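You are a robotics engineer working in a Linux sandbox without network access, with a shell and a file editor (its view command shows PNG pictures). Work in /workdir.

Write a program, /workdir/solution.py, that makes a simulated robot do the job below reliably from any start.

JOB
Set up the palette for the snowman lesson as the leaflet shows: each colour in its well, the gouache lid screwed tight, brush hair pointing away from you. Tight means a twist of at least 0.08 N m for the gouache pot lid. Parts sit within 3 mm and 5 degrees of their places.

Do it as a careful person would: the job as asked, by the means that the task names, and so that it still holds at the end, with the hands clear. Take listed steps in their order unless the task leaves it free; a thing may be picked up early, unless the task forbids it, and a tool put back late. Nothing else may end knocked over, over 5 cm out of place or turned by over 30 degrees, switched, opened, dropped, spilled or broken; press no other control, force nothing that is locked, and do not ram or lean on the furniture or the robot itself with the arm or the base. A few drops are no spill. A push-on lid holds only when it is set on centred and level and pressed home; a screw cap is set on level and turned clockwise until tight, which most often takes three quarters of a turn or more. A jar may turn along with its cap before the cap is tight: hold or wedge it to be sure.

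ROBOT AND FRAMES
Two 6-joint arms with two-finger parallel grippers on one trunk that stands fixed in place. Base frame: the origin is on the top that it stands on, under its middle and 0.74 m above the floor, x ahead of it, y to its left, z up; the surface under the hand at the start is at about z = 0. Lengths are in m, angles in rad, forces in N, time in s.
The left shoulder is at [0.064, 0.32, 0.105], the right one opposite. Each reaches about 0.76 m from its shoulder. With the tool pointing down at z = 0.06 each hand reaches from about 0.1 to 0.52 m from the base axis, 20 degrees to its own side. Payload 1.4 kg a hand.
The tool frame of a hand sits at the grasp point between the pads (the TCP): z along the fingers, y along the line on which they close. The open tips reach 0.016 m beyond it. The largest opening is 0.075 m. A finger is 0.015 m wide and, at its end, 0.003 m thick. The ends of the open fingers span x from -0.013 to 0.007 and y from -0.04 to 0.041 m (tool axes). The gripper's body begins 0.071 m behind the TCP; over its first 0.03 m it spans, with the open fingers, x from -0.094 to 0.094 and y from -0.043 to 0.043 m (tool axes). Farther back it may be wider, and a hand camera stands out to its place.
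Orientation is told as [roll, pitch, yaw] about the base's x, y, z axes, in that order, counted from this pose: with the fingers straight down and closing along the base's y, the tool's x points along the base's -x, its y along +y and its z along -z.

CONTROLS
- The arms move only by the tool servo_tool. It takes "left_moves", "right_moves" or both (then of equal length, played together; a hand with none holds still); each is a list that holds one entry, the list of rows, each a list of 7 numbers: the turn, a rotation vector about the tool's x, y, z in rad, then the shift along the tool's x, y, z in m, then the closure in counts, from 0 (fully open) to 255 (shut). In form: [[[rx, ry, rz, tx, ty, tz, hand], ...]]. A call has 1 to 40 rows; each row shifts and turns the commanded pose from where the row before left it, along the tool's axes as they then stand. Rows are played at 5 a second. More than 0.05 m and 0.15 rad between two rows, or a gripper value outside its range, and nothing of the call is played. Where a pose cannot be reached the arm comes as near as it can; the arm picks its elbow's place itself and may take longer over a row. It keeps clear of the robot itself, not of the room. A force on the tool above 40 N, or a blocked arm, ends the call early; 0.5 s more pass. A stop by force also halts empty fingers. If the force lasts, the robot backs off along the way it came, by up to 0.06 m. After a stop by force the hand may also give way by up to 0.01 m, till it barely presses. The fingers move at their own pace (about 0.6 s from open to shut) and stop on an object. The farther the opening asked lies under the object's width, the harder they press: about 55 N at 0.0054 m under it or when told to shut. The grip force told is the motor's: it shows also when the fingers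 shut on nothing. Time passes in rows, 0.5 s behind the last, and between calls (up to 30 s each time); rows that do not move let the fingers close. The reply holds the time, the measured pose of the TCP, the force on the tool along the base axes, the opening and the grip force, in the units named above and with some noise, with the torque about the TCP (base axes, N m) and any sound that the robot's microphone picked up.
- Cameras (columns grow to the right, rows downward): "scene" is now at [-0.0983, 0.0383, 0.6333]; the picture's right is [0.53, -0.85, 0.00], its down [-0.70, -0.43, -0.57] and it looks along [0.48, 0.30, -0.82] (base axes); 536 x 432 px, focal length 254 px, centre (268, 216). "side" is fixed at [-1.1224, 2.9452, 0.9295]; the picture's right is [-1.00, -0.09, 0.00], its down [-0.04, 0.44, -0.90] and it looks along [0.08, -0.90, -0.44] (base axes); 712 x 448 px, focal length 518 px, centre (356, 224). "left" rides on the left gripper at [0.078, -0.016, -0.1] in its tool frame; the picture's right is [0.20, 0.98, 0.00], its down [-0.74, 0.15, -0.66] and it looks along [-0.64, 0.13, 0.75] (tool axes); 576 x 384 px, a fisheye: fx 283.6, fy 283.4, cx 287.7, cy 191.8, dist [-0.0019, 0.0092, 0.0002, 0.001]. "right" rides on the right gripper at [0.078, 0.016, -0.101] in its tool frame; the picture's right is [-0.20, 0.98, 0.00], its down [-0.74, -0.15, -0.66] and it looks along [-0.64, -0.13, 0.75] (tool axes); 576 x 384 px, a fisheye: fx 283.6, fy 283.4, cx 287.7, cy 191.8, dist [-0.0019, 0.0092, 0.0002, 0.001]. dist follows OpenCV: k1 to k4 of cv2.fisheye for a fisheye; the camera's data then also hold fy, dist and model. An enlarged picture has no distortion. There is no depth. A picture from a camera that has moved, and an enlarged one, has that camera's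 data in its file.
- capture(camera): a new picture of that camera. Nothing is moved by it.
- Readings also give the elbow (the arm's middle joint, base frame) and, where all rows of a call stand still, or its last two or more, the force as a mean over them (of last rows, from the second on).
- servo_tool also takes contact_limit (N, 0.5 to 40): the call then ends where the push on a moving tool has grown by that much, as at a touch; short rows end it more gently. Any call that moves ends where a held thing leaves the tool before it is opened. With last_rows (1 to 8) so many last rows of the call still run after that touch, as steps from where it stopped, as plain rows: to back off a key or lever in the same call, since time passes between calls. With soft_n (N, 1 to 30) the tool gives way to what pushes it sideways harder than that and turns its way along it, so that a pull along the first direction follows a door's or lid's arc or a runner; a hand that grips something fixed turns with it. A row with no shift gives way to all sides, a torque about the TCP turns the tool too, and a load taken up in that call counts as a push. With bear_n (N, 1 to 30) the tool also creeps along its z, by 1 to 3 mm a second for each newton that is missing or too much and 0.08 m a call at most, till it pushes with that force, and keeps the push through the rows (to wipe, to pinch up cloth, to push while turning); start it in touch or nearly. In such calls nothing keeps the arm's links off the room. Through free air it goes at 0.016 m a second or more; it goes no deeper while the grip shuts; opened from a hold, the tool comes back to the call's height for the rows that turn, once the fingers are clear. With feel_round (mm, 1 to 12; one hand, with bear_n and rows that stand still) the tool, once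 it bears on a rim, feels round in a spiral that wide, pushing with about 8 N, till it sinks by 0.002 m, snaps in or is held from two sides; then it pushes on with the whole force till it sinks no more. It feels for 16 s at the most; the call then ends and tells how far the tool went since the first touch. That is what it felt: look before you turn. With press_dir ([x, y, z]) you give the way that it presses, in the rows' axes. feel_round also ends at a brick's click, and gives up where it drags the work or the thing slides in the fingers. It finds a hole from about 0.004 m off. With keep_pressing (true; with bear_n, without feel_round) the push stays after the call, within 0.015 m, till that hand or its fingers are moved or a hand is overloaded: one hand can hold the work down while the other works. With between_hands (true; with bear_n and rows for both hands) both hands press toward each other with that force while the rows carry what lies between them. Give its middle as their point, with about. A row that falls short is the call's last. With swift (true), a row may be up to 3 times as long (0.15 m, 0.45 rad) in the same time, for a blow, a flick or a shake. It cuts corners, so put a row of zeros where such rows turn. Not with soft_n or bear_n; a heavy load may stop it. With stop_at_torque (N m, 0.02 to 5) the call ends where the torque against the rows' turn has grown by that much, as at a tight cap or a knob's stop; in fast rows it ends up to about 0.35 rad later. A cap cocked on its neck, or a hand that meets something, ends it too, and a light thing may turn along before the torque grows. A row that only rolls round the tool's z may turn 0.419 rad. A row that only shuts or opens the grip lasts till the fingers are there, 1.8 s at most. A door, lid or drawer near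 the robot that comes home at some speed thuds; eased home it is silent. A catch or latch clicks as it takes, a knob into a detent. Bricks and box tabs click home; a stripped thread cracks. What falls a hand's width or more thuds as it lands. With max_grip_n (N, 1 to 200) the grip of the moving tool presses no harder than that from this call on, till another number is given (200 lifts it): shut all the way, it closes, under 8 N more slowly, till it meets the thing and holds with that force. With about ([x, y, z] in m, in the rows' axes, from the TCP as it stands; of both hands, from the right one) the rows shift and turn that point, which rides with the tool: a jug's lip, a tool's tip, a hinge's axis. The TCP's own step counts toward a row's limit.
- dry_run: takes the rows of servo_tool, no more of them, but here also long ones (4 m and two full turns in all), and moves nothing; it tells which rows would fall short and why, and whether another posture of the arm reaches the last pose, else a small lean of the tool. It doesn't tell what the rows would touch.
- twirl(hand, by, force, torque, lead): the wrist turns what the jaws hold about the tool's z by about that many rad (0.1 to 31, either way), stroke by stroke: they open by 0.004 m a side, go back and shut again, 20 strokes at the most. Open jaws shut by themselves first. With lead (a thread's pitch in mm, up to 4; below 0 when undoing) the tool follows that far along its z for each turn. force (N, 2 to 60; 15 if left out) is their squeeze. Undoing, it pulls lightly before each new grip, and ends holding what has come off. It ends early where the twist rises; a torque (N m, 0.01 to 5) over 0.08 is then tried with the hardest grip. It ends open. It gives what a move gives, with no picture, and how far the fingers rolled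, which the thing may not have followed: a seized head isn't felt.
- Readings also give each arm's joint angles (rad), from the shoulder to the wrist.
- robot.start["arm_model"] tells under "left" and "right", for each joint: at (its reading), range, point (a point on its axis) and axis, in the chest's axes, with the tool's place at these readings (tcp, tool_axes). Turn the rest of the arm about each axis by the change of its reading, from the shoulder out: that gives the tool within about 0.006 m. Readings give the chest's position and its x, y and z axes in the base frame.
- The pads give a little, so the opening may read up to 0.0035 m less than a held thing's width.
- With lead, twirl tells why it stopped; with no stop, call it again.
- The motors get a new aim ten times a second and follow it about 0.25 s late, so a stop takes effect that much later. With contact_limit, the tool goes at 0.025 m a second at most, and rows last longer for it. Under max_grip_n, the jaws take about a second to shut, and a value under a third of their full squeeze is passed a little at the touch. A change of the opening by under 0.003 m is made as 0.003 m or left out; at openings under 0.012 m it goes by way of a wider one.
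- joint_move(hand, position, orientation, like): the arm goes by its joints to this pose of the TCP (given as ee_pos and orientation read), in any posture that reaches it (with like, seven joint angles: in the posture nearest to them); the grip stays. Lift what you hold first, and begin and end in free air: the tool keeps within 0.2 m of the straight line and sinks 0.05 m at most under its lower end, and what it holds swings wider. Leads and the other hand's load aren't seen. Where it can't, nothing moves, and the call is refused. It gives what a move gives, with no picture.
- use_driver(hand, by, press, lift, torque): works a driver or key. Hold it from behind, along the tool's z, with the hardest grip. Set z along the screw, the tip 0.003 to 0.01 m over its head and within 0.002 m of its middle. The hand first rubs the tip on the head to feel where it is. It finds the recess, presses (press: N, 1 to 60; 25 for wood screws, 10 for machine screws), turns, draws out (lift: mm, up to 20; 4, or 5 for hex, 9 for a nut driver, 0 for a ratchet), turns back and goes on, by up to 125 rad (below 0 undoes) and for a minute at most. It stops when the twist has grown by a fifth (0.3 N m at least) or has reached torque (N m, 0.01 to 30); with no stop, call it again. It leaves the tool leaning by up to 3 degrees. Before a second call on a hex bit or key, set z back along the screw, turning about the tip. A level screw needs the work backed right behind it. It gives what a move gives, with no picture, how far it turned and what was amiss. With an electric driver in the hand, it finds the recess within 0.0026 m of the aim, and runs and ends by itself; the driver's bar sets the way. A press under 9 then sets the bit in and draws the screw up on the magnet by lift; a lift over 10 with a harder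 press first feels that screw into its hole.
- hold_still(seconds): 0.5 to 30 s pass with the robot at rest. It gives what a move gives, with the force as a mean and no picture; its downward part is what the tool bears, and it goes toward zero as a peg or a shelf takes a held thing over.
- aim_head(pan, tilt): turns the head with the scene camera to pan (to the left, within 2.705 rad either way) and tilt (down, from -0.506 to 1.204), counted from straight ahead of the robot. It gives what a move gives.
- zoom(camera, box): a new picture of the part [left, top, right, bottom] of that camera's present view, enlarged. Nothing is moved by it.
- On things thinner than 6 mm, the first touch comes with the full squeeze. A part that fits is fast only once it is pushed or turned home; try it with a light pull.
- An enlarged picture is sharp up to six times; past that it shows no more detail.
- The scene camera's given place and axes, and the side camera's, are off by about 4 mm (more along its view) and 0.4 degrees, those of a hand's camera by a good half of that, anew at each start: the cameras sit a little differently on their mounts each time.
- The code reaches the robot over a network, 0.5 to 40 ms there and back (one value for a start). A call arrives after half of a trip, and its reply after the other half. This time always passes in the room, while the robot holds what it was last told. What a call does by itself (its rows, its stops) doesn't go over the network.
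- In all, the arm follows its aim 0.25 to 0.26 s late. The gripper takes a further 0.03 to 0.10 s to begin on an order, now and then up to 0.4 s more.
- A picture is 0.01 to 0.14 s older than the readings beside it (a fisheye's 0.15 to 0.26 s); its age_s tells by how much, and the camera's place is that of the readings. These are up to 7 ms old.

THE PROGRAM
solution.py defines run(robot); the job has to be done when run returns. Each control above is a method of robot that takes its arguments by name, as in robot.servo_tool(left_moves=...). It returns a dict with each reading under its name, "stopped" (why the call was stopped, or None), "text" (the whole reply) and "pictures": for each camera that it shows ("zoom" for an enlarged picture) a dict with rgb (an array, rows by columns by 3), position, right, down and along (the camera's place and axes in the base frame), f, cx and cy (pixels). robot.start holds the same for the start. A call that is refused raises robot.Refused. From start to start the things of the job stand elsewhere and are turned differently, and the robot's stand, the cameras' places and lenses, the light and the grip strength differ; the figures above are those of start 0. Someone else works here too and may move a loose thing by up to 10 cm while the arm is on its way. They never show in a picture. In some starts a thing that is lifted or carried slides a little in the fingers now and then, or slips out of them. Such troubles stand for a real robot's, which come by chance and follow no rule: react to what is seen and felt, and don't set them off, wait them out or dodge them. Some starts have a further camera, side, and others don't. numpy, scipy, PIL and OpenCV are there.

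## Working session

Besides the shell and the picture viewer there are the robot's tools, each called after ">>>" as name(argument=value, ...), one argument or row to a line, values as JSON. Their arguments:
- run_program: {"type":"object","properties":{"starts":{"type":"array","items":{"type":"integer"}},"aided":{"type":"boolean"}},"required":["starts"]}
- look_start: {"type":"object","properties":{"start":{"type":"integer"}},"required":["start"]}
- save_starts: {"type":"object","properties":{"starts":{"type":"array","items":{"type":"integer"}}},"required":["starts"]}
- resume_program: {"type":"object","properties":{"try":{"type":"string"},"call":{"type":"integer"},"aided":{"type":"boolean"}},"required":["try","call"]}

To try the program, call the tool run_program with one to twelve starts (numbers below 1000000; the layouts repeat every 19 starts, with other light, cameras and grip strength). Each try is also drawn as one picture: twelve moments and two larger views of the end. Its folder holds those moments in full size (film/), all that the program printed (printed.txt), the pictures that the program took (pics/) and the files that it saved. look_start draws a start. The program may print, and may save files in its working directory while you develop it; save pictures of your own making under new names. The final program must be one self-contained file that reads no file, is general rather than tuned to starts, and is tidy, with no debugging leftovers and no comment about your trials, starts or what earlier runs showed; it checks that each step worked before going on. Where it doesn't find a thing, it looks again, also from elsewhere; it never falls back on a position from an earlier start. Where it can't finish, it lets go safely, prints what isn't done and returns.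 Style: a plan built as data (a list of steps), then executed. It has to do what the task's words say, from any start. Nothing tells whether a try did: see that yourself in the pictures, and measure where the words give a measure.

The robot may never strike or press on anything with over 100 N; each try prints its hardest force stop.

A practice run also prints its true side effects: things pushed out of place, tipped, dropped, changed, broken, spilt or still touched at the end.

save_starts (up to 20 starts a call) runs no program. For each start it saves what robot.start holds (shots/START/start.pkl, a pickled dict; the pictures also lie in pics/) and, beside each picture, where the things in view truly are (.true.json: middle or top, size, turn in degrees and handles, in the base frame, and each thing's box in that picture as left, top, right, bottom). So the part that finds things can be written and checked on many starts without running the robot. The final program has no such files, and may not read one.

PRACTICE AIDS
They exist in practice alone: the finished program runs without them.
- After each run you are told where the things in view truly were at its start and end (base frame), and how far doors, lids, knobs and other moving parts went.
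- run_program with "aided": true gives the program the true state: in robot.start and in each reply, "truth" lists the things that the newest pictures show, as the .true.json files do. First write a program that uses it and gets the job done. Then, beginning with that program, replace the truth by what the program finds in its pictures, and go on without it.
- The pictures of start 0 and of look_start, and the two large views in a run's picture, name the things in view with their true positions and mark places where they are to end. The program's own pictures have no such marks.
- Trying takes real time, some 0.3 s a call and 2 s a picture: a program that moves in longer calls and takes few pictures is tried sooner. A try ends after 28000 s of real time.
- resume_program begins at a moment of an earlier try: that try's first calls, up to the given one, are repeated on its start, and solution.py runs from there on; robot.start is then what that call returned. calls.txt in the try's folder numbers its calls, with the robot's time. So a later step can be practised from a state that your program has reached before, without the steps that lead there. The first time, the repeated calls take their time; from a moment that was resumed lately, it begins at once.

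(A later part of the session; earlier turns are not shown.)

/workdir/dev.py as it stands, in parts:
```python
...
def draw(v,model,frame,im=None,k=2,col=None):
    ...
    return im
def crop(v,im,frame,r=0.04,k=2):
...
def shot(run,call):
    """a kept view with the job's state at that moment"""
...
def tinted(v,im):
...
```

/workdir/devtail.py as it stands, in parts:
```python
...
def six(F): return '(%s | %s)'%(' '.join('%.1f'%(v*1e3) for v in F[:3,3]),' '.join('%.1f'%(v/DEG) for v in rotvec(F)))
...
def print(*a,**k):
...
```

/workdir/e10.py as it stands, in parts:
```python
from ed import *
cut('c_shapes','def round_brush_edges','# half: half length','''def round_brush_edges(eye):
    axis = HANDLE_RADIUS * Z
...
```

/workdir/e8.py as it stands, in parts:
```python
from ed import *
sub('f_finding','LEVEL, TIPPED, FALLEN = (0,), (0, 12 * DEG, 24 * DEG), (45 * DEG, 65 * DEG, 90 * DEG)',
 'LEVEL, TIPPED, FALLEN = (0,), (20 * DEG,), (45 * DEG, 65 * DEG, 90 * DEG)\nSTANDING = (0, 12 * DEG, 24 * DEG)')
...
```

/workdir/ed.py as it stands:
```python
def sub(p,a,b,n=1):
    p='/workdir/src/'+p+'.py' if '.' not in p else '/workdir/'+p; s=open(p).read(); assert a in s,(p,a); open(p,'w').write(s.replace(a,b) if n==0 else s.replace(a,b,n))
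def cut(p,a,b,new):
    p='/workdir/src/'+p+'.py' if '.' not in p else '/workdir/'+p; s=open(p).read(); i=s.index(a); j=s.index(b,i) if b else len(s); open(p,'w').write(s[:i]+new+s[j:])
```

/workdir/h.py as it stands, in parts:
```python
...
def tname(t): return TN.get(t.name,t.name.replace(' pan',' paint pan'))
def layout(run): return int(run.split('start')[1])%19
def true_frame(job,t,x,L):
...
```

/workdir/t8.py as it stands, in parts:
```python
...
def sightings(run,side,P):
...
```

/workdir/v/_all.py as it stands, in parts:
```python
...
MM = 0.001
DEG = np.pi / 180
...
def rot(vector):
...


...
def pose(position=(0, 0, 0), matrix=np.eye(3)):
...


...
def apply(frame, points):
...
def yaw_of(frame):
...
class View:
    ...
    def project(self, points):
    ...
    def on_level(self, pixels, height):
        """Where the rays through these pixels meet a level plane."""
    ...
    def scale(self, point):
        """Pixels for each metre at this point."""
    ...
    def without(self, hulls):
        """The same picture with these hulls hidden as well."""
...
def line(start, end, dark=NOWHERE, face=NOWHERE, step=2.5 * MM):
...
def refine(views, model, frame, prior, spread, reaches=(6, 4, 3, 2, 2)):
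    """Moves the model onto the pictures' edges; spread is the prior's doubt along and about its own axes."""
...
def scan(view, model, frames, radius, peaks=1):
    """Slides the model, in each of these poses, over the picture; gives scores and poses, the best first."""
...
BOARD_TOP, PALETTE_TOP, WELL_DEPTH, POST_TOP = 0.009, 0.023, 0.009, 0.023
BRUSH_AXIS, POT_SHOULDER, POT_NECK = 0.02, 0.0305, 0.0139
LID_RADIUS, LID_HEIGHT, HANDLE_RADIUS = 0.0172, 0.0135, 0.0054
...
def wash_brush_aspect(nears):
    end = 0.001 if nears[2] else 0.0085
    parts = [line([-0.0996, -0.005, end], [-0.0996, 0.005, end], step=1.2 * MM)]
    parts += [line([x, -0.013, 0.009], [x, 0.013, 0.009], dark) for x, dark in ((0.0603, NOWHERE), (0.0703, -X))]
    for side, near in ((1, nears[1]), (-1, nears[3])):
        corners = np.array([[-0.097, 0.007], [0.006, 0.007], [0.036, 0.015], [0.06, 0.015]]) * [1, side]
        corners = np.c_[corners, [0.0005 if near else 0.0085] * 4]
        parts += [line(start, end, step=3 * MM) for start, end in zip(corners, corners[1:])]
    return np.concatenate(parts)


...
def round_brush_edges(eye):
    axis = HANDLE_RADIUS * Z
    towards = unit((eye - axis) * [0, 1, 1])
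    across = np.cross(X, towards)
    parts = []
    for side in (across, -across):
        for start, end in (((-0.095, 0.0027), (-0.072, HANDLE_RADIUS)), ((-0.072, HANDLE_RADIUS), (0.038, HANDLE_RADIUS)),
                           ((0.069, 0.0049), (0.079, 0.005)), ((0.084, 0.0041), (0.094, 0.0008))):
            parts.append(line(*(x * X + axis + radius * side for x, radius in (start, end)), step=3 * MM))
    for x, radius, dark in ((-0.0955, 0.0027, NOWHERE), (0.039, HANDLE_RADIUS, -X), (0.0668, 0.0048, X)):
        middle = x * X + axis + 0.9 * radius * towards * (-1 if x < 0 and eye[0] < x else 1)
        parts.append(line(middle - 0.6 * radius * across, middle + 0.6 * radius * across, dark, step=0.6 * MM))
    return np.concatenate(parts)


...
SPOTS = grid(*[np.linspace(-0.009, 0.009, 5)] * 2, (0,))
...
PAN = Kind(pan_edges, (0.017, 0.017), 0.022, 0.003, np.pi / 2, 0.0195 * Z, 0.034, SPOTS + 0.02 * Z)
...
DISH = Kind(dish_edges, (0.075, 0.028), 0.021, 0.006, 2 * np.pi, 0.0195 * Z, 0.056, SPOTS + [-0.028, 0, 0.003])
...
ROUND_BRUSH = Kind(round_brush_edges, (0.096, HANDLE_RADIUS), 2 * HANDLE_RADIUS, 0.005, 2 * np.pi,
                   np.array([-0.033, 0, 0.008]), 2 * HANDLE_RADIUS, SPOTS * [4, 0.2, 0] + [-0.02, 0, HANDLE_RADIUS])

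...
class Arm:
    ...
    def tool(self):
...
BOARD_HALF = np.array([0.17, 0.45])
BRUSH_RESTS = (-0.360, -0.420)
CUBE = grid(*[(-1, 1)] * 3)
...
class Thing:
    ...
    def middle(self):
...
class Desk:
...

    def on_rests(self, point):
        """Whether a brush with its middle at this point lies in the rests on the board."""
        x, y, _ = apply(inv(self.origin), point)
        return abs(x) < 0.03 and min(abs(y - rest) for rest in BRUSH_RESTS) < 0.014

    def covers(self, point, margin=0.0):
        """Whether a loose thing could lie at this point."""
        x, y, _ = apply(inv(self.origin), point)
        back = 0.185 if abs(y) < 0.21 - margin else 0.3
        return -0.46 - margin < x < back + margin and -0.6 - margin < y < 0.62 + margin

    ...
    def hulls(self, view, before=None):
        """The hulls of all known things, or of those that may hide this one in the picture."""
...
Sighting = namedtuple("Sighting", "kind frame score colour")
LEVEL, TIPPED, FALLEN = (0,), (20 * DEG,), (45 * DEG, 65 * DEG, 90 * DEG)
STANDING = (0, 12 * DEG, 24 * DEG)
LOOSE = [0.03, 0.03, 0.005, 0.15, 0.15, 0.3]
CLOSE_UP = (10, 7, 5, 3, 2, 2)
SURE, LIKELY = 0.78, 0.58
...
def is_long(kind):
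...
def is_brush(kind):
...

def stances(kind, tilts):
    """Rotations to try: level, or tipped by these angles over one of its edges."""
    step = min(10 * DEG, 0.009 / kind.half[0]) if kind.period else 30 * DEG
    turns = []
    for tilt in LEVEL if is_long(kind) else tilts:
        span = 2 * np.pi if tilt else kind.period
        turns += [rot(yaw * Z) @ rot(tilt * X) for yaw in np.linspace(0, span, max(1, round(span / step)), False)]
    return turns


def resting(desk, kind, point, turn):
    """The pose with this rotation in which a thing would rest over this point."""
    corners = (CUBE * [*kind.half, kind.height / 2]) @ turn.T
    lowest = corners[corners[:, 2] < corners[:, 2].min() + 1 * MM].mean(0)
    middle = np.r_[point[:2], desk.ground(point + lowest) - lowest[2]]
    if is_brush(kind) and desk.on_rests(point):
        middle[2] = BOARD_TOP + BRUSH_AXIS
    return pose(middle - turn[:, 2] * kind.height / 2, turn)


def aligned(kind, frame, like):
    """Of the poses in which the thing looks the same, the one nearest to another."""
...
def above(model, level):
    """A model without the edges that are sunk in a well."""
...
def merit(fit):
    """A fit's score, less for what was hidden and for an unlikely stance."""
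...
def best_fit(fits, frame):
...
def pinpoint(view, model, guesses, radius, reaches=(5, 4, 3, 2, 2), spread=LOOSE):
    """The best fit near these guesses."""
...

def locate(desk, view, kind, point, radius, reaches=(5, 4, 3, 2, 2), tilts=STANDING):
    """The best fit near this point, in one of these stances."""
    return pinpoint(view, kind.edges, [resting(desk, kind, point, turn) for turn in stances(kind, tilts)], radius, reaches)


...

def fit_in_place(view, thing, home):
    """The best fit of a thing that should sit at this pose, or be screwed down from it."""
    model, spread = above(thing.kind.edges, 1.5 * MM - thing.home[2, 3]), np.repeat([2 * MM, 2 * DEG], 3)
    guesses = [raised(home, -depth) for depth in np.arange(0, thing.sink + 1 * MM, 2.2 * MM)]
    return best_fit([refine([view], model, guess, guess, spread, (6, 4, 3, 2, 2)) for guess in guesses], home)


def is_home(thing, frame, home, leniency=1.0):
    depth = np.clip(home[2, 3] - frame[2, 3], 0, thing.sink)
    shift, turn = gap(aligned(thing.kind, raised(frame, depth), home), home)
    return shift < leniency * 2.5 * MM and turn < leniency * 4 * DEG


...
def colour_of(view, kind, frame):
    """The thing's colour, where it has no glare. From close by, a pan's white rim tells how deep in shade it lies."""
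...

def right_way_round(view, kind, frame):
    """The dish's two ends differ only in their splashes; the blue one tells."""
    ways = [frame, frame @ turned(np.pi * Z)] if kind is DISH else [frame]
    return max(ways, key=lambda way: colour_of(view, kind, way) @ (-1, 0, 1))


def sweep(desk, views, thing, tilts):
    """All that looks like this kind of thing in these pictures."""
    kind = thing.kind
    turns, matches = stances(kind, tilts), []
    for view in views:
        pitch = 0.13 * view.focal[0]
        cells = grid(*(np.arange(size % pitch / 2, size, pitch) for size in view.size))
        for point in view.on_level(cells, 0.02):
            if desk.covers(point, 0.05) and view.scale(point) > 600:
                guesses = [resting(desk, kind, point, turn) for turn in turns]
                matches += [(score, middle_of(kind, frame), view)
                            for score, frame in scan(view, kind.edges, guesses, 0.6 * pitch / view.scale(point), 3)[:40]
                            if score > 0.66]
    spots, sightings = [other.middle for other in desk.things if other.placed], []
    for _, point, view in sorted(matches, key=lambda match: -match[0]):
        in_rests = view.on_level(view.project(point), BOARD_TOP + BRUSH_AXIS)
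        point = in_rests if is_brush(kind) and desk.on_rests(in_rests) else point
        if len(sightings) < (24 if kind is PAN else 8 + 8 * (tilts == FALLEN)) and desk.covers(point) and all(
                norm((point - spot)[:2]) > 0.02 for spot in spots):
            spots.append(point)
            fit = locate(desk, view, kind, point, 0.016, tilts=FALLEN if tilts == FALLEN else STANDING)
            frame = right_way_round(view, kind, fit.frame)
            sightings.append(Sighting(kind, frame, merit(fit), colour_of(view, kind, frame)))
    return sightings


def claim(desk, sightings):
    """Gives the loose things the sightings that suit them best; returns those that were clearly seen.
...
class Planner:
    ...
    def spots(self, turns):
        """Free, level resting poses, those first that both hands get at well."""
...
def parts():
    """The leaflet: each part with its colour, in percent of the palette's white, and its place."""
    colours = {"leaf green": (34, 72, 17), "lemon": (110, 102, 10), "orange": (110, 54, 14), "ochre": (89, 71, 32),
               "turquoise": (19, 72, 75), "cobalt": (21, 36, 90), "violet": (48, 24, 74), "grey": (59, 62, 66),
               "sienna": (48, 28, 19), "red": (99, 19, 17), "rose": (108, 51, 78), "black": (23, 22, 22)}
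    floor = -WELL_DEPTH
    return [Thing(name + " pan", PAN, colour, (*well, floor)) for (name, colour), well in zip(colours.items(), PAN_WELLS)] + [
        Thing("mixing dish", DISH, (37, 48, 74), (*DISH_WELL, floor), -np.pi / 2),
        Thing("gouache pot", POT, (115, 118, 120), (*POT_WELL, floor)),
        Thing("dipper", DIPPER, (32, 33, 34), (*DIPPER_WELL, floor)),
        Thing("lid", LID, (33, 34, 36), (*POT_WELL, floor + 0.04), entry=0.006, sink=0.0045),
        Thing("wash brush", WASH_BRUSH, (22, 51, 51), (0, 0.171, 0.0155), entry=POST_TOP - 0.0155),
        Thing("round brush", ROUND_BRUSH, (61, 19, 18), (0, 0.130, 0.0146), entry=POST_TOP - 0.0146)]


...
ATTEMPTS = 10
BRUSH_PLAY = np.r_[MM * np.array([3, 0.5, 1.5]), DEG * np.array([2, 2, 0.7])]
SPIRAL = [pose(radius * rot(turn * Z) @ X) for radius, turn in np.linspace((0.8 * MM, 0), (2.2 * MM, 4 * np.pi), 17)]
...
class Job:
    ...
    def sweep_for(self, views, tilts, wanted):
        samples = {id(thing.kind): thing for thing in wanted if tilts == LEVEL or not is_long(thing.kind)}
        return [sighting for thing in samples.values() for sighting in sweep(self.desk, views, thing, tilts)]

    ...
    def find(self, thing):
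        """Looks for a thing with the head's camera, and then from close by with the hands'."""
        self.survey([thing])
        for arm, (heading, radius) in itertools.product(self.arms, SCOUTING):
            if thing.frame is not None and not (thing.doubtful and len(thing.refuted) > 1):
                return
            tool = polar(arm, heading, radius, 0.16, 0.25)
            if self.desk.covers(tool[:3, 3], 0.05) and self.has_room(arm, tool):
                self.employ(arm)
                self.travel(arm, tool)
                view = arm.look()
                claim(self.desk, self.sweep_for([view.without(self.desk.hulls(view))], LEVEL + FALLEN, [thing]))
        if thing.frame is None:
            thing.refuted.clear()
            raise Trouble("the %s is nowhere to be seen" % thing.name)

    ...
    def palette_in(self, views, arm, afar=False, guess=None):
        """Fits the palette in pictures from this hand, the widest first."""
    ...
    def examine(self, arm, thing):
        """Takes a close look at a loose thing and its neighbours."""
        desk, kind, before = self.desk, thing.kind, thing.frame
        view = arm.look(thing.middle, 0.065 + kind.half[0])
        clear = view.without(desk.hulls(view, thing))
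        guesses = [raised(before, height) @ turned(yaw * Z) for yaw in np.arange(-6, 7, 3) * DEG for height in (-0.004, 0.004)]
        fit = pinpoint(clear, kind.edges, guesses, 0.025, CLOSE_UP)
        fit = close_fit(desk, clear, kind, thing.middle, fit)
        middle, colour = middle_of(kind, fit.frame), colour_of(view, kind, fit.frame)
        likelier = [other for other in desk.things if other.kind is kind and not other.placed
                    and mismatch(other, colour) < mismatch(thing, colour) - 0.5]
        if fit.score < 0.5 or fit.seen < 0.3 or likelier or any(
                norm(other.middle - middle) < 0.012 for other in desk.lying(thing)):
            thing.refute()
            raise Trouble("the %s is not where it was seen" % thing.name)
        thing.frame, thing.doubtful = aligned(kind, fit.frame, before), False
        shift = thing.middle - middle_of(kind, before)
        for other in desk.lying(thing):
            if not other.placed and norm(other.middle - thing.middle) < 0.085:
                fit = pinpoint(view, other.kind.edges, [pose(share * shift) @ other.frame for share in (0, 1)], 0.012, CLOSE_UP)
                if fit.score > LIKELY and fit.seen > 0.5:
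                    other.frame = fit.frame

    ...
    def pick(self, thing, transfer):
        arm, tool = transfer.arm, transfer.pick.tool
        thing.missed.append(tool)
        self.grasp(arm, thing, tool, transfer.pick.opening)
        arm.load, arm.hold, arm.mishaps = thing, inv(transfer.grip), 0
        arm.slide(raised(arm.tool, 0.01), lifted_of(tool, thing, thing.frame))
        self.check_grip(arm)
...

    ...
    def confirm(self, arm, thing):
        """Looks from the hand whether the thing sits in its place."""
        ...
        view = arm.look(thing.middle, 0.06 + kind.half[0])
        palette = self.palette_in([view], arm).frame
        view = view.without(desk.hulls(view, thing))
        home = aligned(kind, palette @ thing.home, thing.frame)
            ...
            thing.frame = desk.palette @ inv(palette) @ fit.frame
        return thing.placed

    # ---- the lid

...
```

View /workdir/v/a.png

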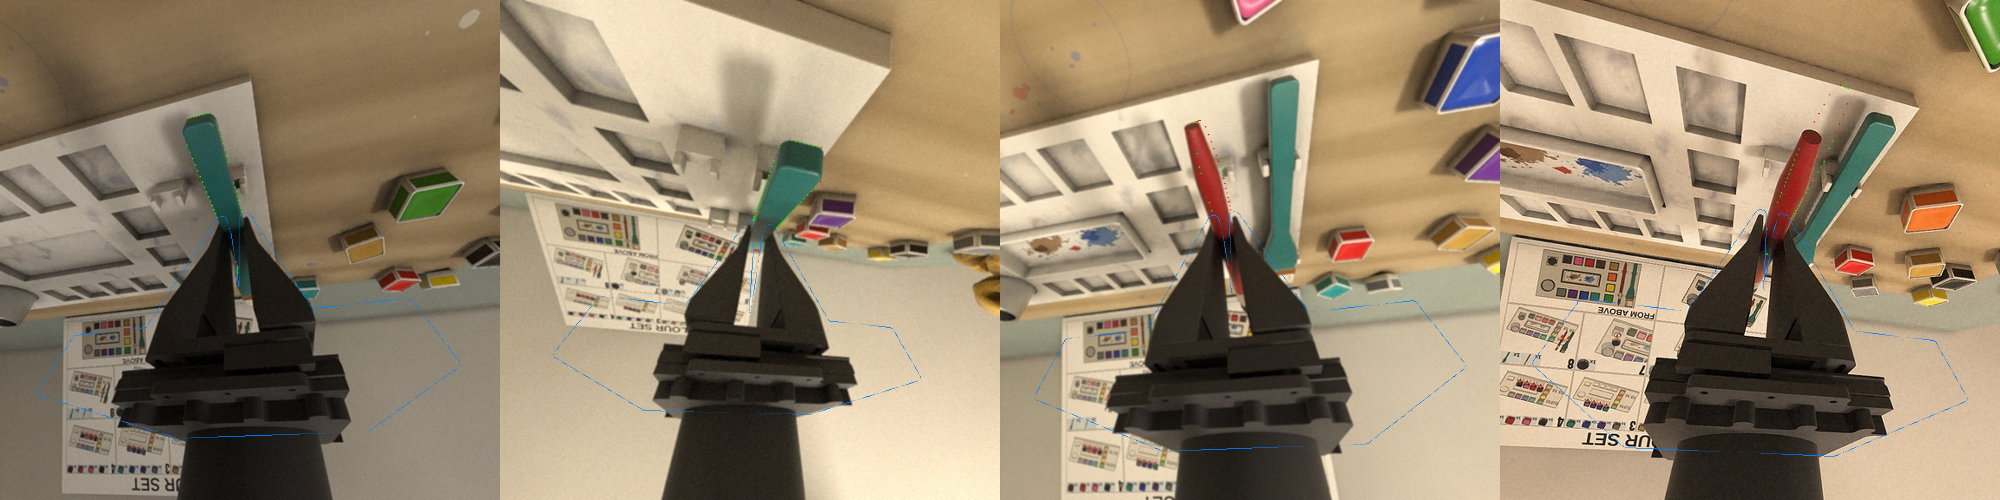

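```bash
cd /workdir && export OMP_NUM_THREADS=1 && cat > e11.py <<'E'
from ed import *
# models
sub('c_shapes','[-0.0996, 0.005, end], step=1.2 * MM)]','[-0.0996, 0.005, end], step=0.8 * MM)]')
sub('c_shapes','''        parts += [line(start, end, step=3 * MM) for start, end in zip(corners, corners[1:])]''','''        parts += [line(start, end, step=step * MM) for start, end, step in zip(corners, corners[1:], (5, 2.5, 4))]''')
cut('c_shapes','        for start, end in (((-0.095, 0.0027)','    for x, radius, dark in ((-0.0955','''        for start, end, step in (((-0.095, 0.0027), (-0.072, HANDLE_RADIUS), 2.5),
                                 ((-0.072, HANDLE_RADIUS), (0.038, HANDLE_RADIUS), 6),
                                 ((0.069, 0.0049), (0.079, 0.005), 3), ((0.084, 0.0041), (0.094, 0.0008), 2.5)):
            parts.append(line(*(x * X + axis + radius * side for x, radius in (start, end)), step=step * MM))
''')
sub('c_shapes','dark, step=0.6 * MM))','dark, step=radius / 8))')
sub('c_shapes','np.array([-0.033, 0, 0.008]), 2 * HANDLE_RADIUS, SPOTS * [4, 0.2, 0] + [-0.02, 0, HANDLE_RADIUS])','np.array([-0.033, 0, 0.0085]), 2 * HANDLE_RADIUS, SPOTS * [4, 0.1, 0] + [-0.05, 0, HANDLE_RADIUS])')
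# desk
sub('e_desk','BRUSH_RESTS = (-0.360, -0.420)','BRUSH_RESTS, CRADLES = (-0.360, -0.420), (0.171, 0.130)')
cut('e_desk','    def on_rests','    def covers','''    def rest_level(self, point):
        """The height of a brush's axis in the board's rests or the palette's cradles at this point, or None."""
        for frame, rests, ground in ((self.origin, BRUSH_RESTS, BOARD_TOP), (self.palette, CRADLES, PALETTE_TOP)):
            x, y, _ = apply(inv(frame), point)
            if abs(x) < 0.04 and min(abs(y - rest) for rest in rests) < 0.014:
                return ground + BRUSH_AXIS
        return None

''')
sub('i_job','(0, 0.171, 0.0155)','(0, CRADLES[0], 0.0155)'); sub('i_job','(0, 0.130, 0.0146)','(0, CRADLES[1], 0.0146)')
# finding
sub('f_finding','LOOSE = [0.03, 0.03, 0.005, 0.15, 0.15, 0.3]','LOOSE, FLAT = [0.03, 0.03, 0.005, 0.15, 0.15, 0.3], [0.03, 0.03, 0.0004, 0.004, 0.004, 0.3]')
cut('f_finding','def stances','def resting','''def stances(kind, tilts):
    """Rotations to try: level, or tipped by these angles over one of its edges; by less over a far end."""
    step = min(10 * DEG, 0.009 / kind.half[0]) if kind.period else 30 * DEG
    turns = []
    for tilt in tilts:
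        span, axes = 2 * np.pi if tilt else kind.period, [X]
        if tilt and is_long(kind):
            axes = [0.4 * Y, -0.4 * Y] + [X, -X] * (kind is DISH)
        turns += [rot(yaw * Z) @ rot(tilt * axis) for axis in axes
                  for yaw in np.linspace(0, span, max(1, round(span / step)), False)]
    return turns


''')
sub('f_finding','''    if is_brush(kind) and desk.on_rests(point):
        middle[2] = BOARD_TOP + BRUSH_AXIS
''','''    if is_brush(kind) and abs(turn[0, 0]) > 0.95:
        middle[2] = desk.rest_level(point) or middle[2]
''')
cut('f_finding','def locate','def fit_in_place','''def locate(desk, view, kind, point, radius, tilts, reaches=(5, 4, 3, 2, 2)):
    """The best fit near this point, in one of these stances. A brush is too thin to tell its depth: it lies flat."""
    guesses = [resting(desk, kind, point, turn) for turn in stances(kind, tilts)]
    return pinpoint(view, kind.edges, guesses, radius, reaches, FLAT if is_brush(kind) and tilts == LEVEL else LOOSE)


def close_fit(desk, view, kind, point, fit):
    """This fit of a close view, or a better one near the point in whatever stance."""
    tiers = [(STANDING, SURE)] + [(FALLEN, SURE)] * (not is_long(kind))
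    for tilts, enough in [(LEVEL, SURE), (TIPPED, LIKELY)] if is_brush(kind) else tiers:
        if fit.score < enough:
            fit = best_fit([fit, locate(desk, view, kind, point, 0.025, tilts, CLOSE_UP)], None)
    return fit


''')
sub('f_finding','''    model, spread = above(thing.kind.edges, 1.5 * MM - thing.home[2, 3]), np.repeat([2 * MM, 2 * DEG], 3)
''','''    model = above(thing.kind.edges, 1.5 * MM - thing.home[2, 3])
    spread = FLAT if is_brush(thing.kind) else np.repeat([2 * MM, 2 * DEG], 3)
''')
sub('f_finding','return shift < leniency * 2.5 * MM and turn','return shift < leniency * (2.1 if is_brush(thing.kind) else 2.5) * MM and turn')
cut('f_finding','def right_way_round','def sweep','')
cut('f_finding','        in_rests = view.on_level','    return sightings','''        for ground in (BOARD_TOP, PALETTE_TOP) * is_brush(kind):
            in_rests = view.on_level(view.project(point), ground + BRUSH_AXIS)
            point = in_rests if desk.rest_level(in_rests) == ground + BRUSH_AXIS else point
        if len(sightings) < (24 if kind is PAN else 8 + 8 * (tilts == FALLEN)) and desk.covers(point) and all(
                norm((point - spot)[:2]) > 0.02 for spot in spots):
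            spots.append(point)
            fit = locate(desk, view, kind, point, 0.016, tilts if tilts == FALLEN or is_long(kind) else STANDING)
            sightings.append(Sighting(kind, fit.frame, merit(fit), colour_of(view, kind, fit.frame)))
''')
# job
sub('i_job','if tilts == LEVEL or not is_long(thing.kind)}','if max(tilts) < 30 * DEG or not is_long(thing.kind)}')
sub('i_job','''                claim(self.desk, self.sweep_for([view.without(self.desk.hulls(view))], LEVEL + FALLEN, [thing]))''','''                views = [view.without(self.desk.hulls(view))]
                claim(self.desk, [each for tilts in (LEVEL, TIPPED, FALLEN) for each in self.sweep_for(views, tilts, [thing])])''')
sub('i_job','''        fit = pinpoint(clear, kind.edges, guesses, 0.025, CLOSE_UP)
        fit = close_fit''','''        fit = best_fit([] if is_brush(kind) else [pinpoint(clear, kind.edges, guesses, 0.025, CLOSE_UP)], before)
        fit = close_fit''')
sub('i_job','''            if not other.placed and norm(other.middle - thing.middle) < 0.085:''','''            if not other.placed and not is_brush(other.kind) and norm(other.middle - thing.middle) < 0.085:''')
sub('i_job','''        arm.load, arm.hold, arm.mishaps = thing, inv(transfer.grip), 0
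''','''        miss = apply(inv(arm.tool), tool[:3, 3]) * [1, 0, 1]
        arm.load, arm.hold, arm.mishaps = thing, pose(miss) @ inv(transfer.grip), 0
''')
sub('i_job','BRUSH_PLAY = np.r_[MM * np.array([3, 0.5, 1.5]), DEG * np.array([2, 2, 0.7])]','BRUSH_PLAY = np.r_[MM * np.array([3, 0.5, 1]), DEG * np.array([1, 1.5, 0.7])]')
E
python e11.py; cat > t56.py <<'E'
"""examine / confirm replay: t56 name runs"""
from h import *
name=sys.argv[1]; ims=[]
for run in sys.argv[2:]:
    L=layout(run); seen=set()
    for l in open('runs/%s/trace.txt'%run):
        if 'examine '+name in l or 'CONFIRMED '+name in l:
            c=int(l.split()[0][1:]); v,job=shot(run,c); t=job.things[name]; arm=job.arms['right' in glob.glob('runs/%s/views/%04d_*'%(run,c))[0]]
            arm.look=lambda *a:v; x=job.truth.get(tname(t)); t0=time.time(); r=''
            key=tuple(np.round(v.frame[:3,3]/.01))
            if key in seen: continue
            seen.add(key)
            if x: t.frame=pose((.003,-.002,0))@true_frame(job,t,x,L)
            elif t.kind is ROUND_BRUSH: t.frame=resting(job.desk,t.kind,t.middle,rot(yaw_of(t.frame)*Z))
            try:
                if 'CONF' in l: r=job.confirm(arm,t); F=arm_pal=job.palette_in([v],arm).frame@inv(job.desk.palette)@t.frame
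                else: job.examine(arm,t); F=t.frame
            except Trouble as e: print(run,c,e); continue
            f=refine([v.without(job.desk.hulls(v,t))],t.kind.edges,F,F,[1e-5]*6,(2,))
            print(run,c,l.split()[3][:4],r,'%.2f/%.2f'%(f.score,f.seen),'%.1fs'%(time.time()-t0),six(inv(true_frame(job,t,x,L))@t.frame) if x else six(inv(job.desk.palette@t.home)@t.frame))
            ims.append(cv2.resize(crop(v,draw(v,t.kind.edges,F),F,.12),(330,330)))
ims+=[ims[0]*0]*(-len(ims)%6); cv2.imwrite('v/a.png',np.concatenate([np.concatenate(ims[i:i+6],1) for i in range(0,min(len(ims),18),6)]))
E
python t56.py "wash brush" 019_start2 019_start4 019_start7 019_start12;python t56.py "round brush" 019_start2 019_start4 019_start7 019_start12
```

```text
019_start2 181 exam  0.86/1.00 0.3s (1.4 -1.3 0.0 | -0.0 -0.0 -0.1)
019_start2 198 CONF False 0.73/1.00 0.2s (2.9 -0.6 -0.9 | -0.3 0.3 0.0)
019_start4 170 exam  0.85/1.00 0.2s (1.6 -3.1 0.2 | -0.0 -0.1 -0.3)
019_start4 187 CONF True 0.91/1.00 0.0s (0.7 -0.1 0.1 | -0.0 -0.1 0.3)
019_start7 337 exam  0.75/1.00 0.2s (0.3 -4.1 0.2 | 0.0 -0.1 -0.3)
019_start7 354 CONF False 0.78/1.00 0.0s (0.7 -0.4 0.0 | 0.0 -0.1 -0.2)
019_start12 1080 exam  0.86/1.00 0.2s (0.8 -1.9 0.1 | -0.0 -0.1 -0.1)
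019_start12 1097 NOT False 0.74/1.00 0.3s (3.6 -0.1 -1.2 | -0.4 0.1 -0.3)
019_start12 1100 exam  0.87/1.00 0.2s (2.2 1.3 -0.1 | -0.0 0.0 -0.3)
019_start12 1121 exam  0.77/1.00 0.2s (1.4 -1.1 -0.2 | -0.0 0.1 -0.1)
019_start12 1140 NOT False 0.83/1.00 0.3s (2.3 -0.5 -0.8 | 0.0 0.2 -1.2)
019_start12 1158 exam  0.82/1.00 0.2s (-0.3 -1.9 0.2 | 0.0 -0.1 -0.5)
019_start12 1175 NOT False 0.80/1.00 0.3s (1.6 -0.2 -0.3 | -0.0 0.0 -0.3)
019_start12 1178 NOT False 0.89/1.00 0.2s (1.6 -0.0 -0.5 | 0.1 0.1 -0.1)
019_start12 1187 NOT False 0.81/1.00 0.2s (2.3 -0.2 0.1 | 0.1 0.3 -0.4)
019_start12 1211 exam  0.84/1.00 0.2s (0.7 -0.2 -0.1 | 0.0 0.1 0.3)
019_start12 1233 NOT False 0.84/1.00 0.2s (0.3 -0.7 0.0 | 0.0 -0.0 -0.5)
019_start12 1236 exam  0.82/1.00 0.2s (1.0 -0.2 0.1 | 0.0 -0.0 -0.2)
019_start12 1244 exam  0.85/1.00 0.2s (0.4 0.1 0.1 | -0.0 -0.0 0.0)
019_start12 1261 NOT False 0.83/1.00 0.3s (1.6 -0.2 -0.4 | 0.0 0.0 0.0)
019_start12 1282 NOT False 0.75/1.00 0.3s (-3.0 -0.3 0.5 | 0.1 0.0 0.3)
019_start12 1300 CONF False 0.86/1.00 0.0s (0.7 0.1 0.0 | 0.0 -0.0 0.3)
019_start2 200 exam  0.84/1.00 0.3s (3.1 -551.3 -14.1 | 0.0 0.0 -0.1)
019_start2 221 NOT True 0.84/1.00 0.0s (-1.2 -0.3 -0.1 | -0.0 0.0 -0.0)
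019_start2 225 exam  0.91/1.00 0.2s (-3.9 -0.8 0.2 | -0.0 -0.0 -0.1)
019_start2 246 NOT False 0.83/1.00 0.0s (-4.4 -0.3 -0.0 | -0.0 0.0 -0.2)
019_start2 264 exam  0.78/1.00 0.3s (-5.4 -0.9 0.0 | -0.0 -0.0 -0.2)
019_start2 296 exam  0.59/1.00 0.3s (-148.5 -67.6 -28.6 | 0.0 -0.0 90.4)
019_start2 314 exam  0.57/1.00 0.4s (-149.1 -67.2 -28.6 | -0.0 0.0 90.5)
019_start2 335 exam  0.58/1.00 0.3s (-148.8 -67.7 -28.6 | 0.0 -0.0 90.5)
019_start2 371 exam  0.57/1.00 0.4s (-148.8 -56.6 -28.7 | -0.0 0.0 91.2)
019_start4 189 exam  0.67/1.00 0.3s (8.1 -551.1 -13.9 | -0.0 -0.1 -0.1)
019_start4 245 exam  0.68/1.00 0.3s (-152.8 -413.6 -28.5 | -0.0 -0.0 -89.8)
019_start7 357 exam  0.91/1.00 0.3s (-3.3 -552.2 -14.1 | -0.0 0.0 -0.1)
019_start7 376 exam  0.79/1.00 0.3s (-56.7 -370.3 -28.4 | -0.0 -0.1 0.6)
019_start12 1303 exam  0.81/1.00 0.3s (4.0 -551.2 -13.8 | -0.0 -0.1 -0.2)
019_start12 1335 exam  0.50/1.00 0.4s (-151.5 30.0 -18.6 | -13.2 -12.5 -91.9)
019_start12 1353 the round brush is not where it was seen
019_start12 2213 the round brush is not where it was seen
019_start12 2231 exam  0.95/1.00 0.2s (-150.1 12.0 -28.5 | 0.0 -0.0 89.8)
```

View /workdir/v/a.png

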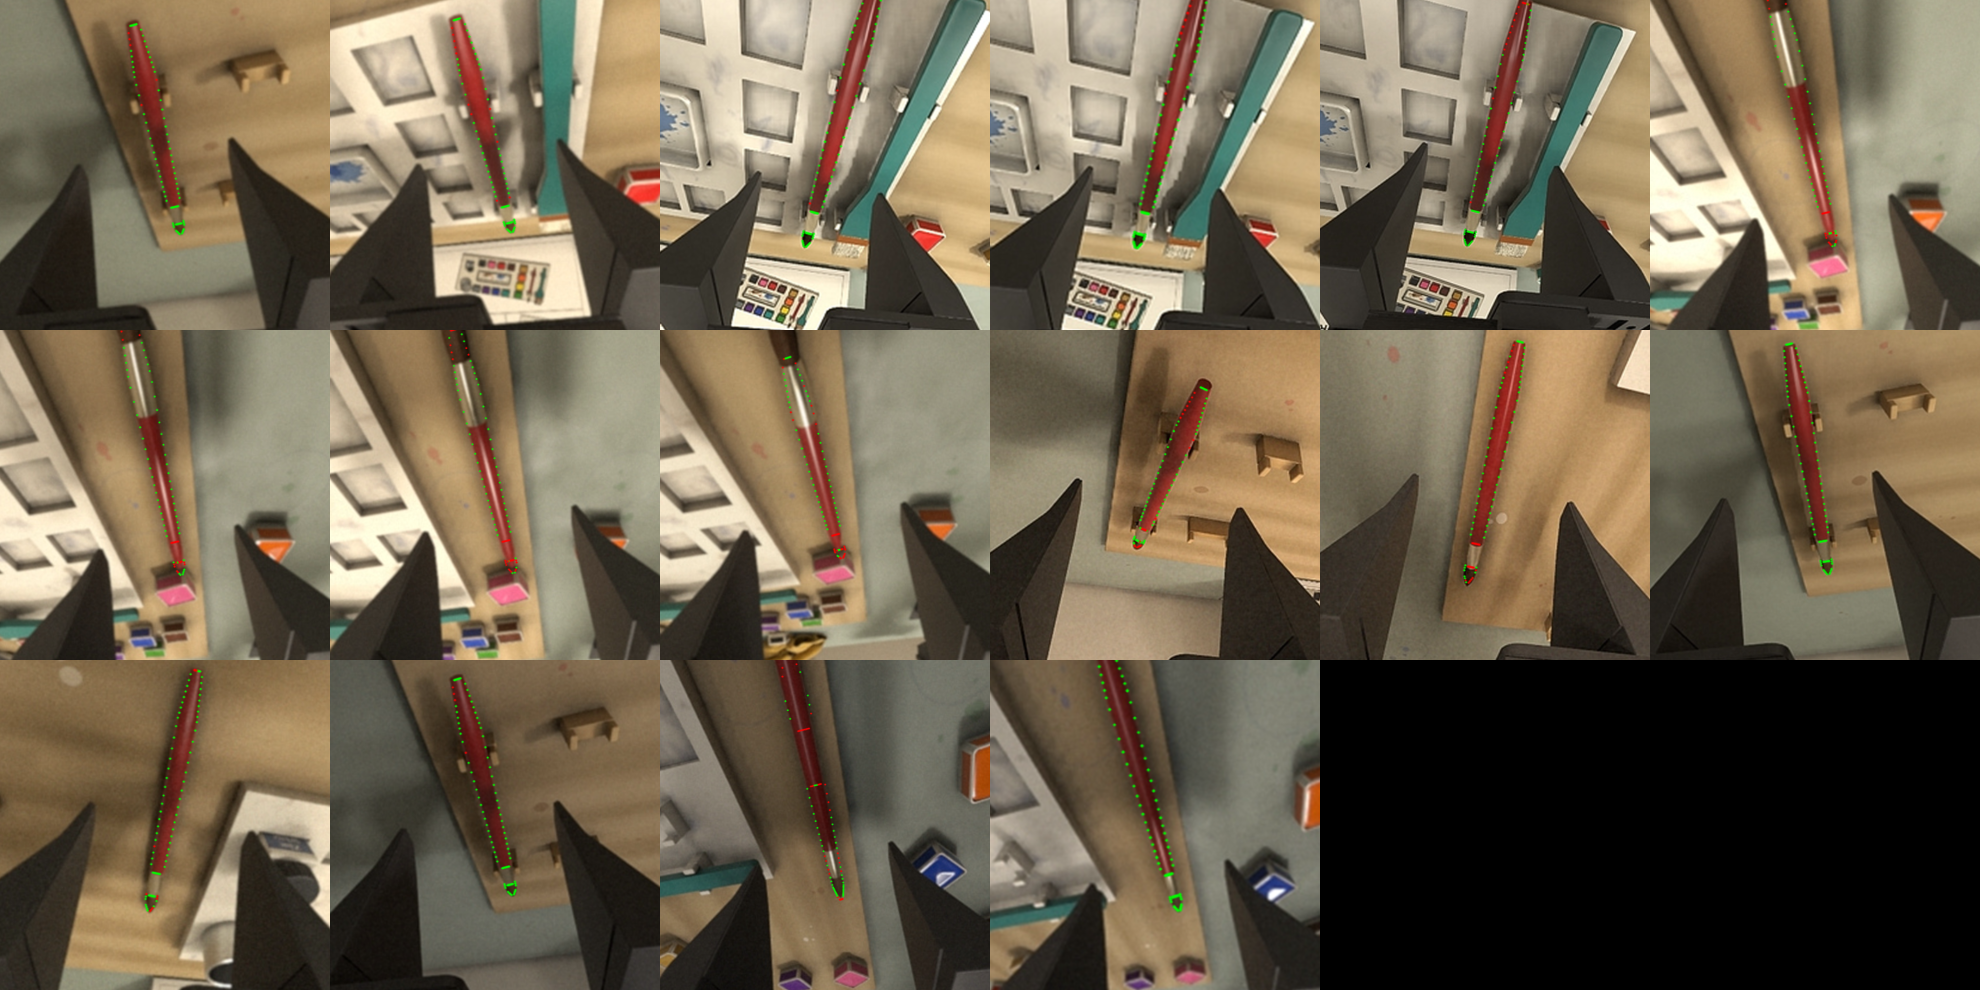

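```bash
cd /workdir && export OMP_NUM_THREADS=1 && cat > e12.py <<'E'
from ed import *
sub('f_finding','locate(desk, view, kind, point, 0.025, tilts, CLOSE_UP)','locate(desk, view, kind, point, max(0.025, kind.half[0] / 2), tilts, CLOSE_UP)')
cut('i_job','        palette = self.palette_in([view], arm).frame\n        view = view.without(desk.hulls(view, thing))','        return thing.placed\n\n    # ---- the lid','''        view.frame = desk.palette @ inv(self.palette_in([view], arm).frame) @ view.frame
        view = view.without(desk.hulls(view, thing))
        home = aligned(kind, desk.palette @ thing.home, thing.frame)
        fit = close_fit(desk, view, kind, thing.middle, fit_in_place(view, thing, home))
        thing.placed = fit.score > 0.45 and is_home(thing, fit.frame, home)
        if fit.score > 0.45:
            thing.frame = fit.frame
''')
sub('t56.py',"F=arm_pal=job.palette_in([v],arm).frame@inv(job.desk.palette)@t.frame","F=t.frame")
E
python e12.py; python t56.py "wash brush" 019_start2 019_start4 019_start7 019_start12 | grep -v exam;python t56.py "round brush" 019_start2 019_start4 019_start7 019_start12
```

```text
019_start2 198 CONF True 0.71/1.00 0.2s (0.4 -0.3 -0.0 | -0.0 -0.0 0.1)
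019_start4 187 CONF True 0.91/1.00 0.0s (0.7 -0.1 0.1 | -0.0 -0.1 0.3)
019_start7 354 CONF False 0.80/1.00 0.0s (0.7 -0.4 0.0 | 0.0 -0.1 -0.2)
019_start12 1097 NOT True 0.72/1.00 0.2s (0.8 0.2 0.0 | -0.0 -0.0 -0.4)
019_start12 1140 NOT False 0.66/1.00 0.2s (-2.6 -0.0 0.1 | 0.0 -0.0 -0.9)
019_start12 1175 NOT False 0.80/1.00 0.2s (1.6 -0.2 -0.1 | 0.0 0.0 -0.3)
019_start12 1178 NOT False 0.88/1.00 0.2s (1.5 -0.0 -0.2 | -0.0 0.1 -0.1)
019_start12 1187 NOT False 0.81/1.00 0.2s (2.4 -0.1 -0.1 | -0.0 0.0 -0.5)
019_start12 1233 NOT False 0.84/1.00 0.2s (0.4 -0.7 0.0 | -0.0 -0.0 -0.5)
019_start12 1261 NOT False 0.81/1.00 0.2s (1.6 -0.2 -0.1 | 0.0 0.0 0.1)
019_start12 1282 NOT False 0.78/1.00 0.2s (-2.5 -0.2 0.2 | 0.0 -0.2 0.3)
019_start12 1300 CONF False 0.86/1.00 0.0s (0.7 0.1 0.0 | 0.0 -0.0 0.3)
019_start2 200 exam  0.84/1.00 0.3s (3.1 -551.3 -14.1 | 0.0 0.0 -0.1)
019_start2 221 NOT True 0.84/1.00 0.0s (-1.2 -0.3 -0.1 | -0.0 0.0 -0.0)
019_start2 225 exam  0.91/1.00 0.3s (-3.9 -0.8 0.2 | -0.0 -0.0 -0.1)
019_start2 246 NOT False 0.83/1.00 0.0s (-4.4 -0.3 -0.0 | -0.0 0.0 -0.2)
019_start2 264 exam  0.78/1.00 0.3s (-5.4 -0.9 0.0 | -0.0 -0.0 -0.2)
019_start2 296 exam  0.59/1.00 0.3s (-148.5 -67.6 -28.6 | 0.0 -0.0 90.4)
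019_start2 314 exam  0.57/1.00 0.4s (-149.1 -67.2 -28.6 | -0.0 0.0 90.5)
019_start2 335 exam  0.58/1.00 0.3s (-148.8 -67.7 -28.6 | 0.0 -0.0 90.5)
019_start2 371 exam  0.57/1.00 0.4s (-148.8 -56.6 -28.7 | -0.0 0.0 91.2)
019_start4 189 exam  0.67/1.00 0.3s (8.1 -551.1 -13.9 | -0.0 -0.1 -0.1)
019_start4 245 exam  0.68/1.00 0.3s (-152.8 -413.6 -28.5 | -0.0 -0.0 -89.8)
019_start7 357 exam  0.91/1.00 0.3s (-3.3 -552.2 -14.1 | -0.0 0.0 -0.1)
019_start7 376 exam  0.79/1.00 0.3s (-56.7 -370.3 -28.4 | -0.0 -0.1 0.6)
019_start12 1303 exam  0.81/1.00 0.3s (4.0 -551.2 -13.8 | -0.0 -0.1 -0.2)
019_start12 1335 exam  0.57/1.00 0.4s (-151.6 15.7 -16.9 | -9.0 -8.7 -91.5)
019_start12 1353 exam  0.55/1.00 0.4s (-151.5 16.5 -16.2 | -9.4 -9.7 -91.5)
019_start12 2213 exam  0.56/1.00 0.4s (-152.0 15.2 -17.6 | -7.9 -7.8 -91.4)
019_start12 2231 exam  0.95/1.00 0.2s (-150.1 12.0 -28.5 | 0.0 -0.0 89.8)
```

```bash
cd /workdir && export OMP_NUM_THREADS=1 && cat > t57.py <<'E'
from h import *
ims=[]
for run,c in(('019_start2',296),('019_start12',1335),('019_start4',245)):
    v,job=shot(run,c); t=job.things['round brush']; k=t.kind
    g=[resting(job.desk,k,t.middle,r) for r in stances(k,LEVEL)]
    ms=scan(v,k.edges,g,.048)
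    print(run,'was',six(t.frame),v.scale(t.middle))
    for s,F in ms[:6]:
        f=refine([v],k.edges,F,F,FLAT,CLOSE_UP); h=refine([v],k.edges,F,F,LOOSE,CLOSE_UP); print('  %.2f'%s,six(F),'%.2f'%f.score,six(f.frame),'%.2f'%h.score,six(h.frame))
    ims.append(cv2.resize(tinted(v,draw(v,k.edges,ms[0][1])),(660,660)))
cv2.imwrite('v/a.png',np.concatenate(ims,1))
E
python t57.py
```

```text
019_start2 was (203.9 -30.2 7.1 | 1.6 -1.6 91.3) 1092.5868298594726
  0.77 (207.7 -48.8 9.0 | 0.0 0.0 91.3) 0.59 (206.3 -49.1 9.0 | 0.0 -0.0 90.2) 0.62 (206.0 -48.6 11.0 | 4.7 -3.6 90.7)
  0.76 (205.9 -80.1 9.0 | -0.0 -0.0 -91.3) 0.56 (206.4 -79.0 9.0 | 0.0 0.0 -89.6) 0.63 (206.5 -78.5 8.0 | 1.7 2.1 -89.4)
  0.73 (204.5 -79.8 9.0 | 0.0 0.0 -86.0) 0.43 (204.8 -79.5 9.0 | 0.0 0.0 -86.8) 0.47 (204.9 -79.7 8.3 | -0.8 -1.0 -86.8)
  0.69 (253.4 24.9 9.0 | 0.0 0.0 102.1) 0.30 (253.3 31.4 9.0 | -0.0 0.0 102.5) 0.25 (254.0 30.4 8.9 | 1.2 -0.6 102.4)
  0.67 (254.7 -23.8 9.0 | 0.0 0.0 -80.6) 0.32 (252.5 -28.3 9.0 | -0.0 -0.0 -81.1) 0.36 (251.7 -22.5 9.2 | -2.3 -2.0 -82.0)
  0.66 (197.3 -48.7 9.0 | -0.0 -0.0 -96.7) 0.38 (197.7 -57.3 9.0 | 0.0 0.0 -96.0) 0.40 (197.7 -53.1 8.3 | -1.5 -0.8 -96.4)
019_start12 was (202.5 -18.1 8.4 | 0.5 -0.4 90.7) 1089.087286602099
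  0.80 (205.7 -61.5 9.0 | 0.0 0.0 91.3) 0.33 (203.8 -62.1 9.0 | 0.0 -0.0 91.9) 0.57 (203.8 -60.4 7.3 | -3.8 3.0 89.4)
  0.77 (203.1 -65.9 9.0 | -0.0 -0.0 -91.3) 0.50 (203.5 -67.5 9.0 | -0.0 -0.0 -90.2) 0.65 (203.6 -67.3 9.2 | -3.5 -3.9 -90.7)
  0.75 (196.6 -66.2 9.0 | -0.0 -0.0 -96.7) 0.37 (195.8 -68.6 9.0 | 0.0 0.0 -95.7) 0.43 (195.7 -69.2 8.3 | -2.5 -1.8 -95.7)
  0.75 (201.0 -60.6 9.0 | 0.0 0.0 86.0) 0.33 (201.1 -61.6 9.0 | 0.0 -0.0 86.6) 0.40 (200.1 -61.1 8.9 | -3.4 4.1 86.8)
  0.74 (196.0 -61.2 9.0 | 0.0 0.0 80.6) 0.37 (194.1 -60.9 9.0 | 0.0 0.0 82.0) 0.34 (193.8 -60.6 8.4 | -2.2 3.2 82.4)
  0.72 (206.2 -66.5 9.0 | 0.0 0.0 -86.0) 0.40 (207.0 -68.4 9.0 | 0.0 0.0 -87.6) 0.45 (207.1 -67.5 8.6 | -3.0 -3.5 -88.2)
019_start4 was (204.9 3.2 7.3 | 0.9 0.3 -90.5) 1107.3443633633794
  0.93 (205.3 1.0 9.0 | -0.0 -0.0 -91.3) 0.68 (205.1 1.7 9.1 | -0.0 -0.0 -89.8) 0.92 (204.8 2.0 11.9 | -0.2 0.3 -89.7)
  0.81 (205.3 1.0 9.0 | 0.0 0.0 -86.0) 0.48 (204.8 1.5 9.0 | -0.0 -0.0 -87.9) 0.63 (204.5 1.7 11.5 | -1.8 1.9 -87.7)
  0.77 (204.9 3.1 9.0 | 0.0 0.0 91.3) 0.64 (205.3 3.9 9.0 | -0.0 0.0 90.8) 0.65 (205.2 5.1 9.8 | -0.2 -0.0 90.8)
  0.75 (198.0 -0.5 9.0 | 0.0 0.0 -80.6) 0.46 (198.7 -1.0 9.0 | 0.0 0.0 -81.3) 0.50 (198.7 -4.9 6.1 | 0.3 1.4 -81.2)
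  0.71 (206.3 5.6 9.0 | 0.0 0.0 86.0) 0.49 (207.0 4.6 9.0 | -0.0 0.0 88.2) 0.48 (206.8 3.7 7.5 | -0.7 0.3 88.4)
  0.70 (193.8 3.0 9.0 | 0.0 0.0 96.7) 0.48 (195.1 2.9 9.0 | 0.0 -0.0 96.4) 0.52 (195.1 2.6 9.4 | 0.5 -0.4 96.3)
```

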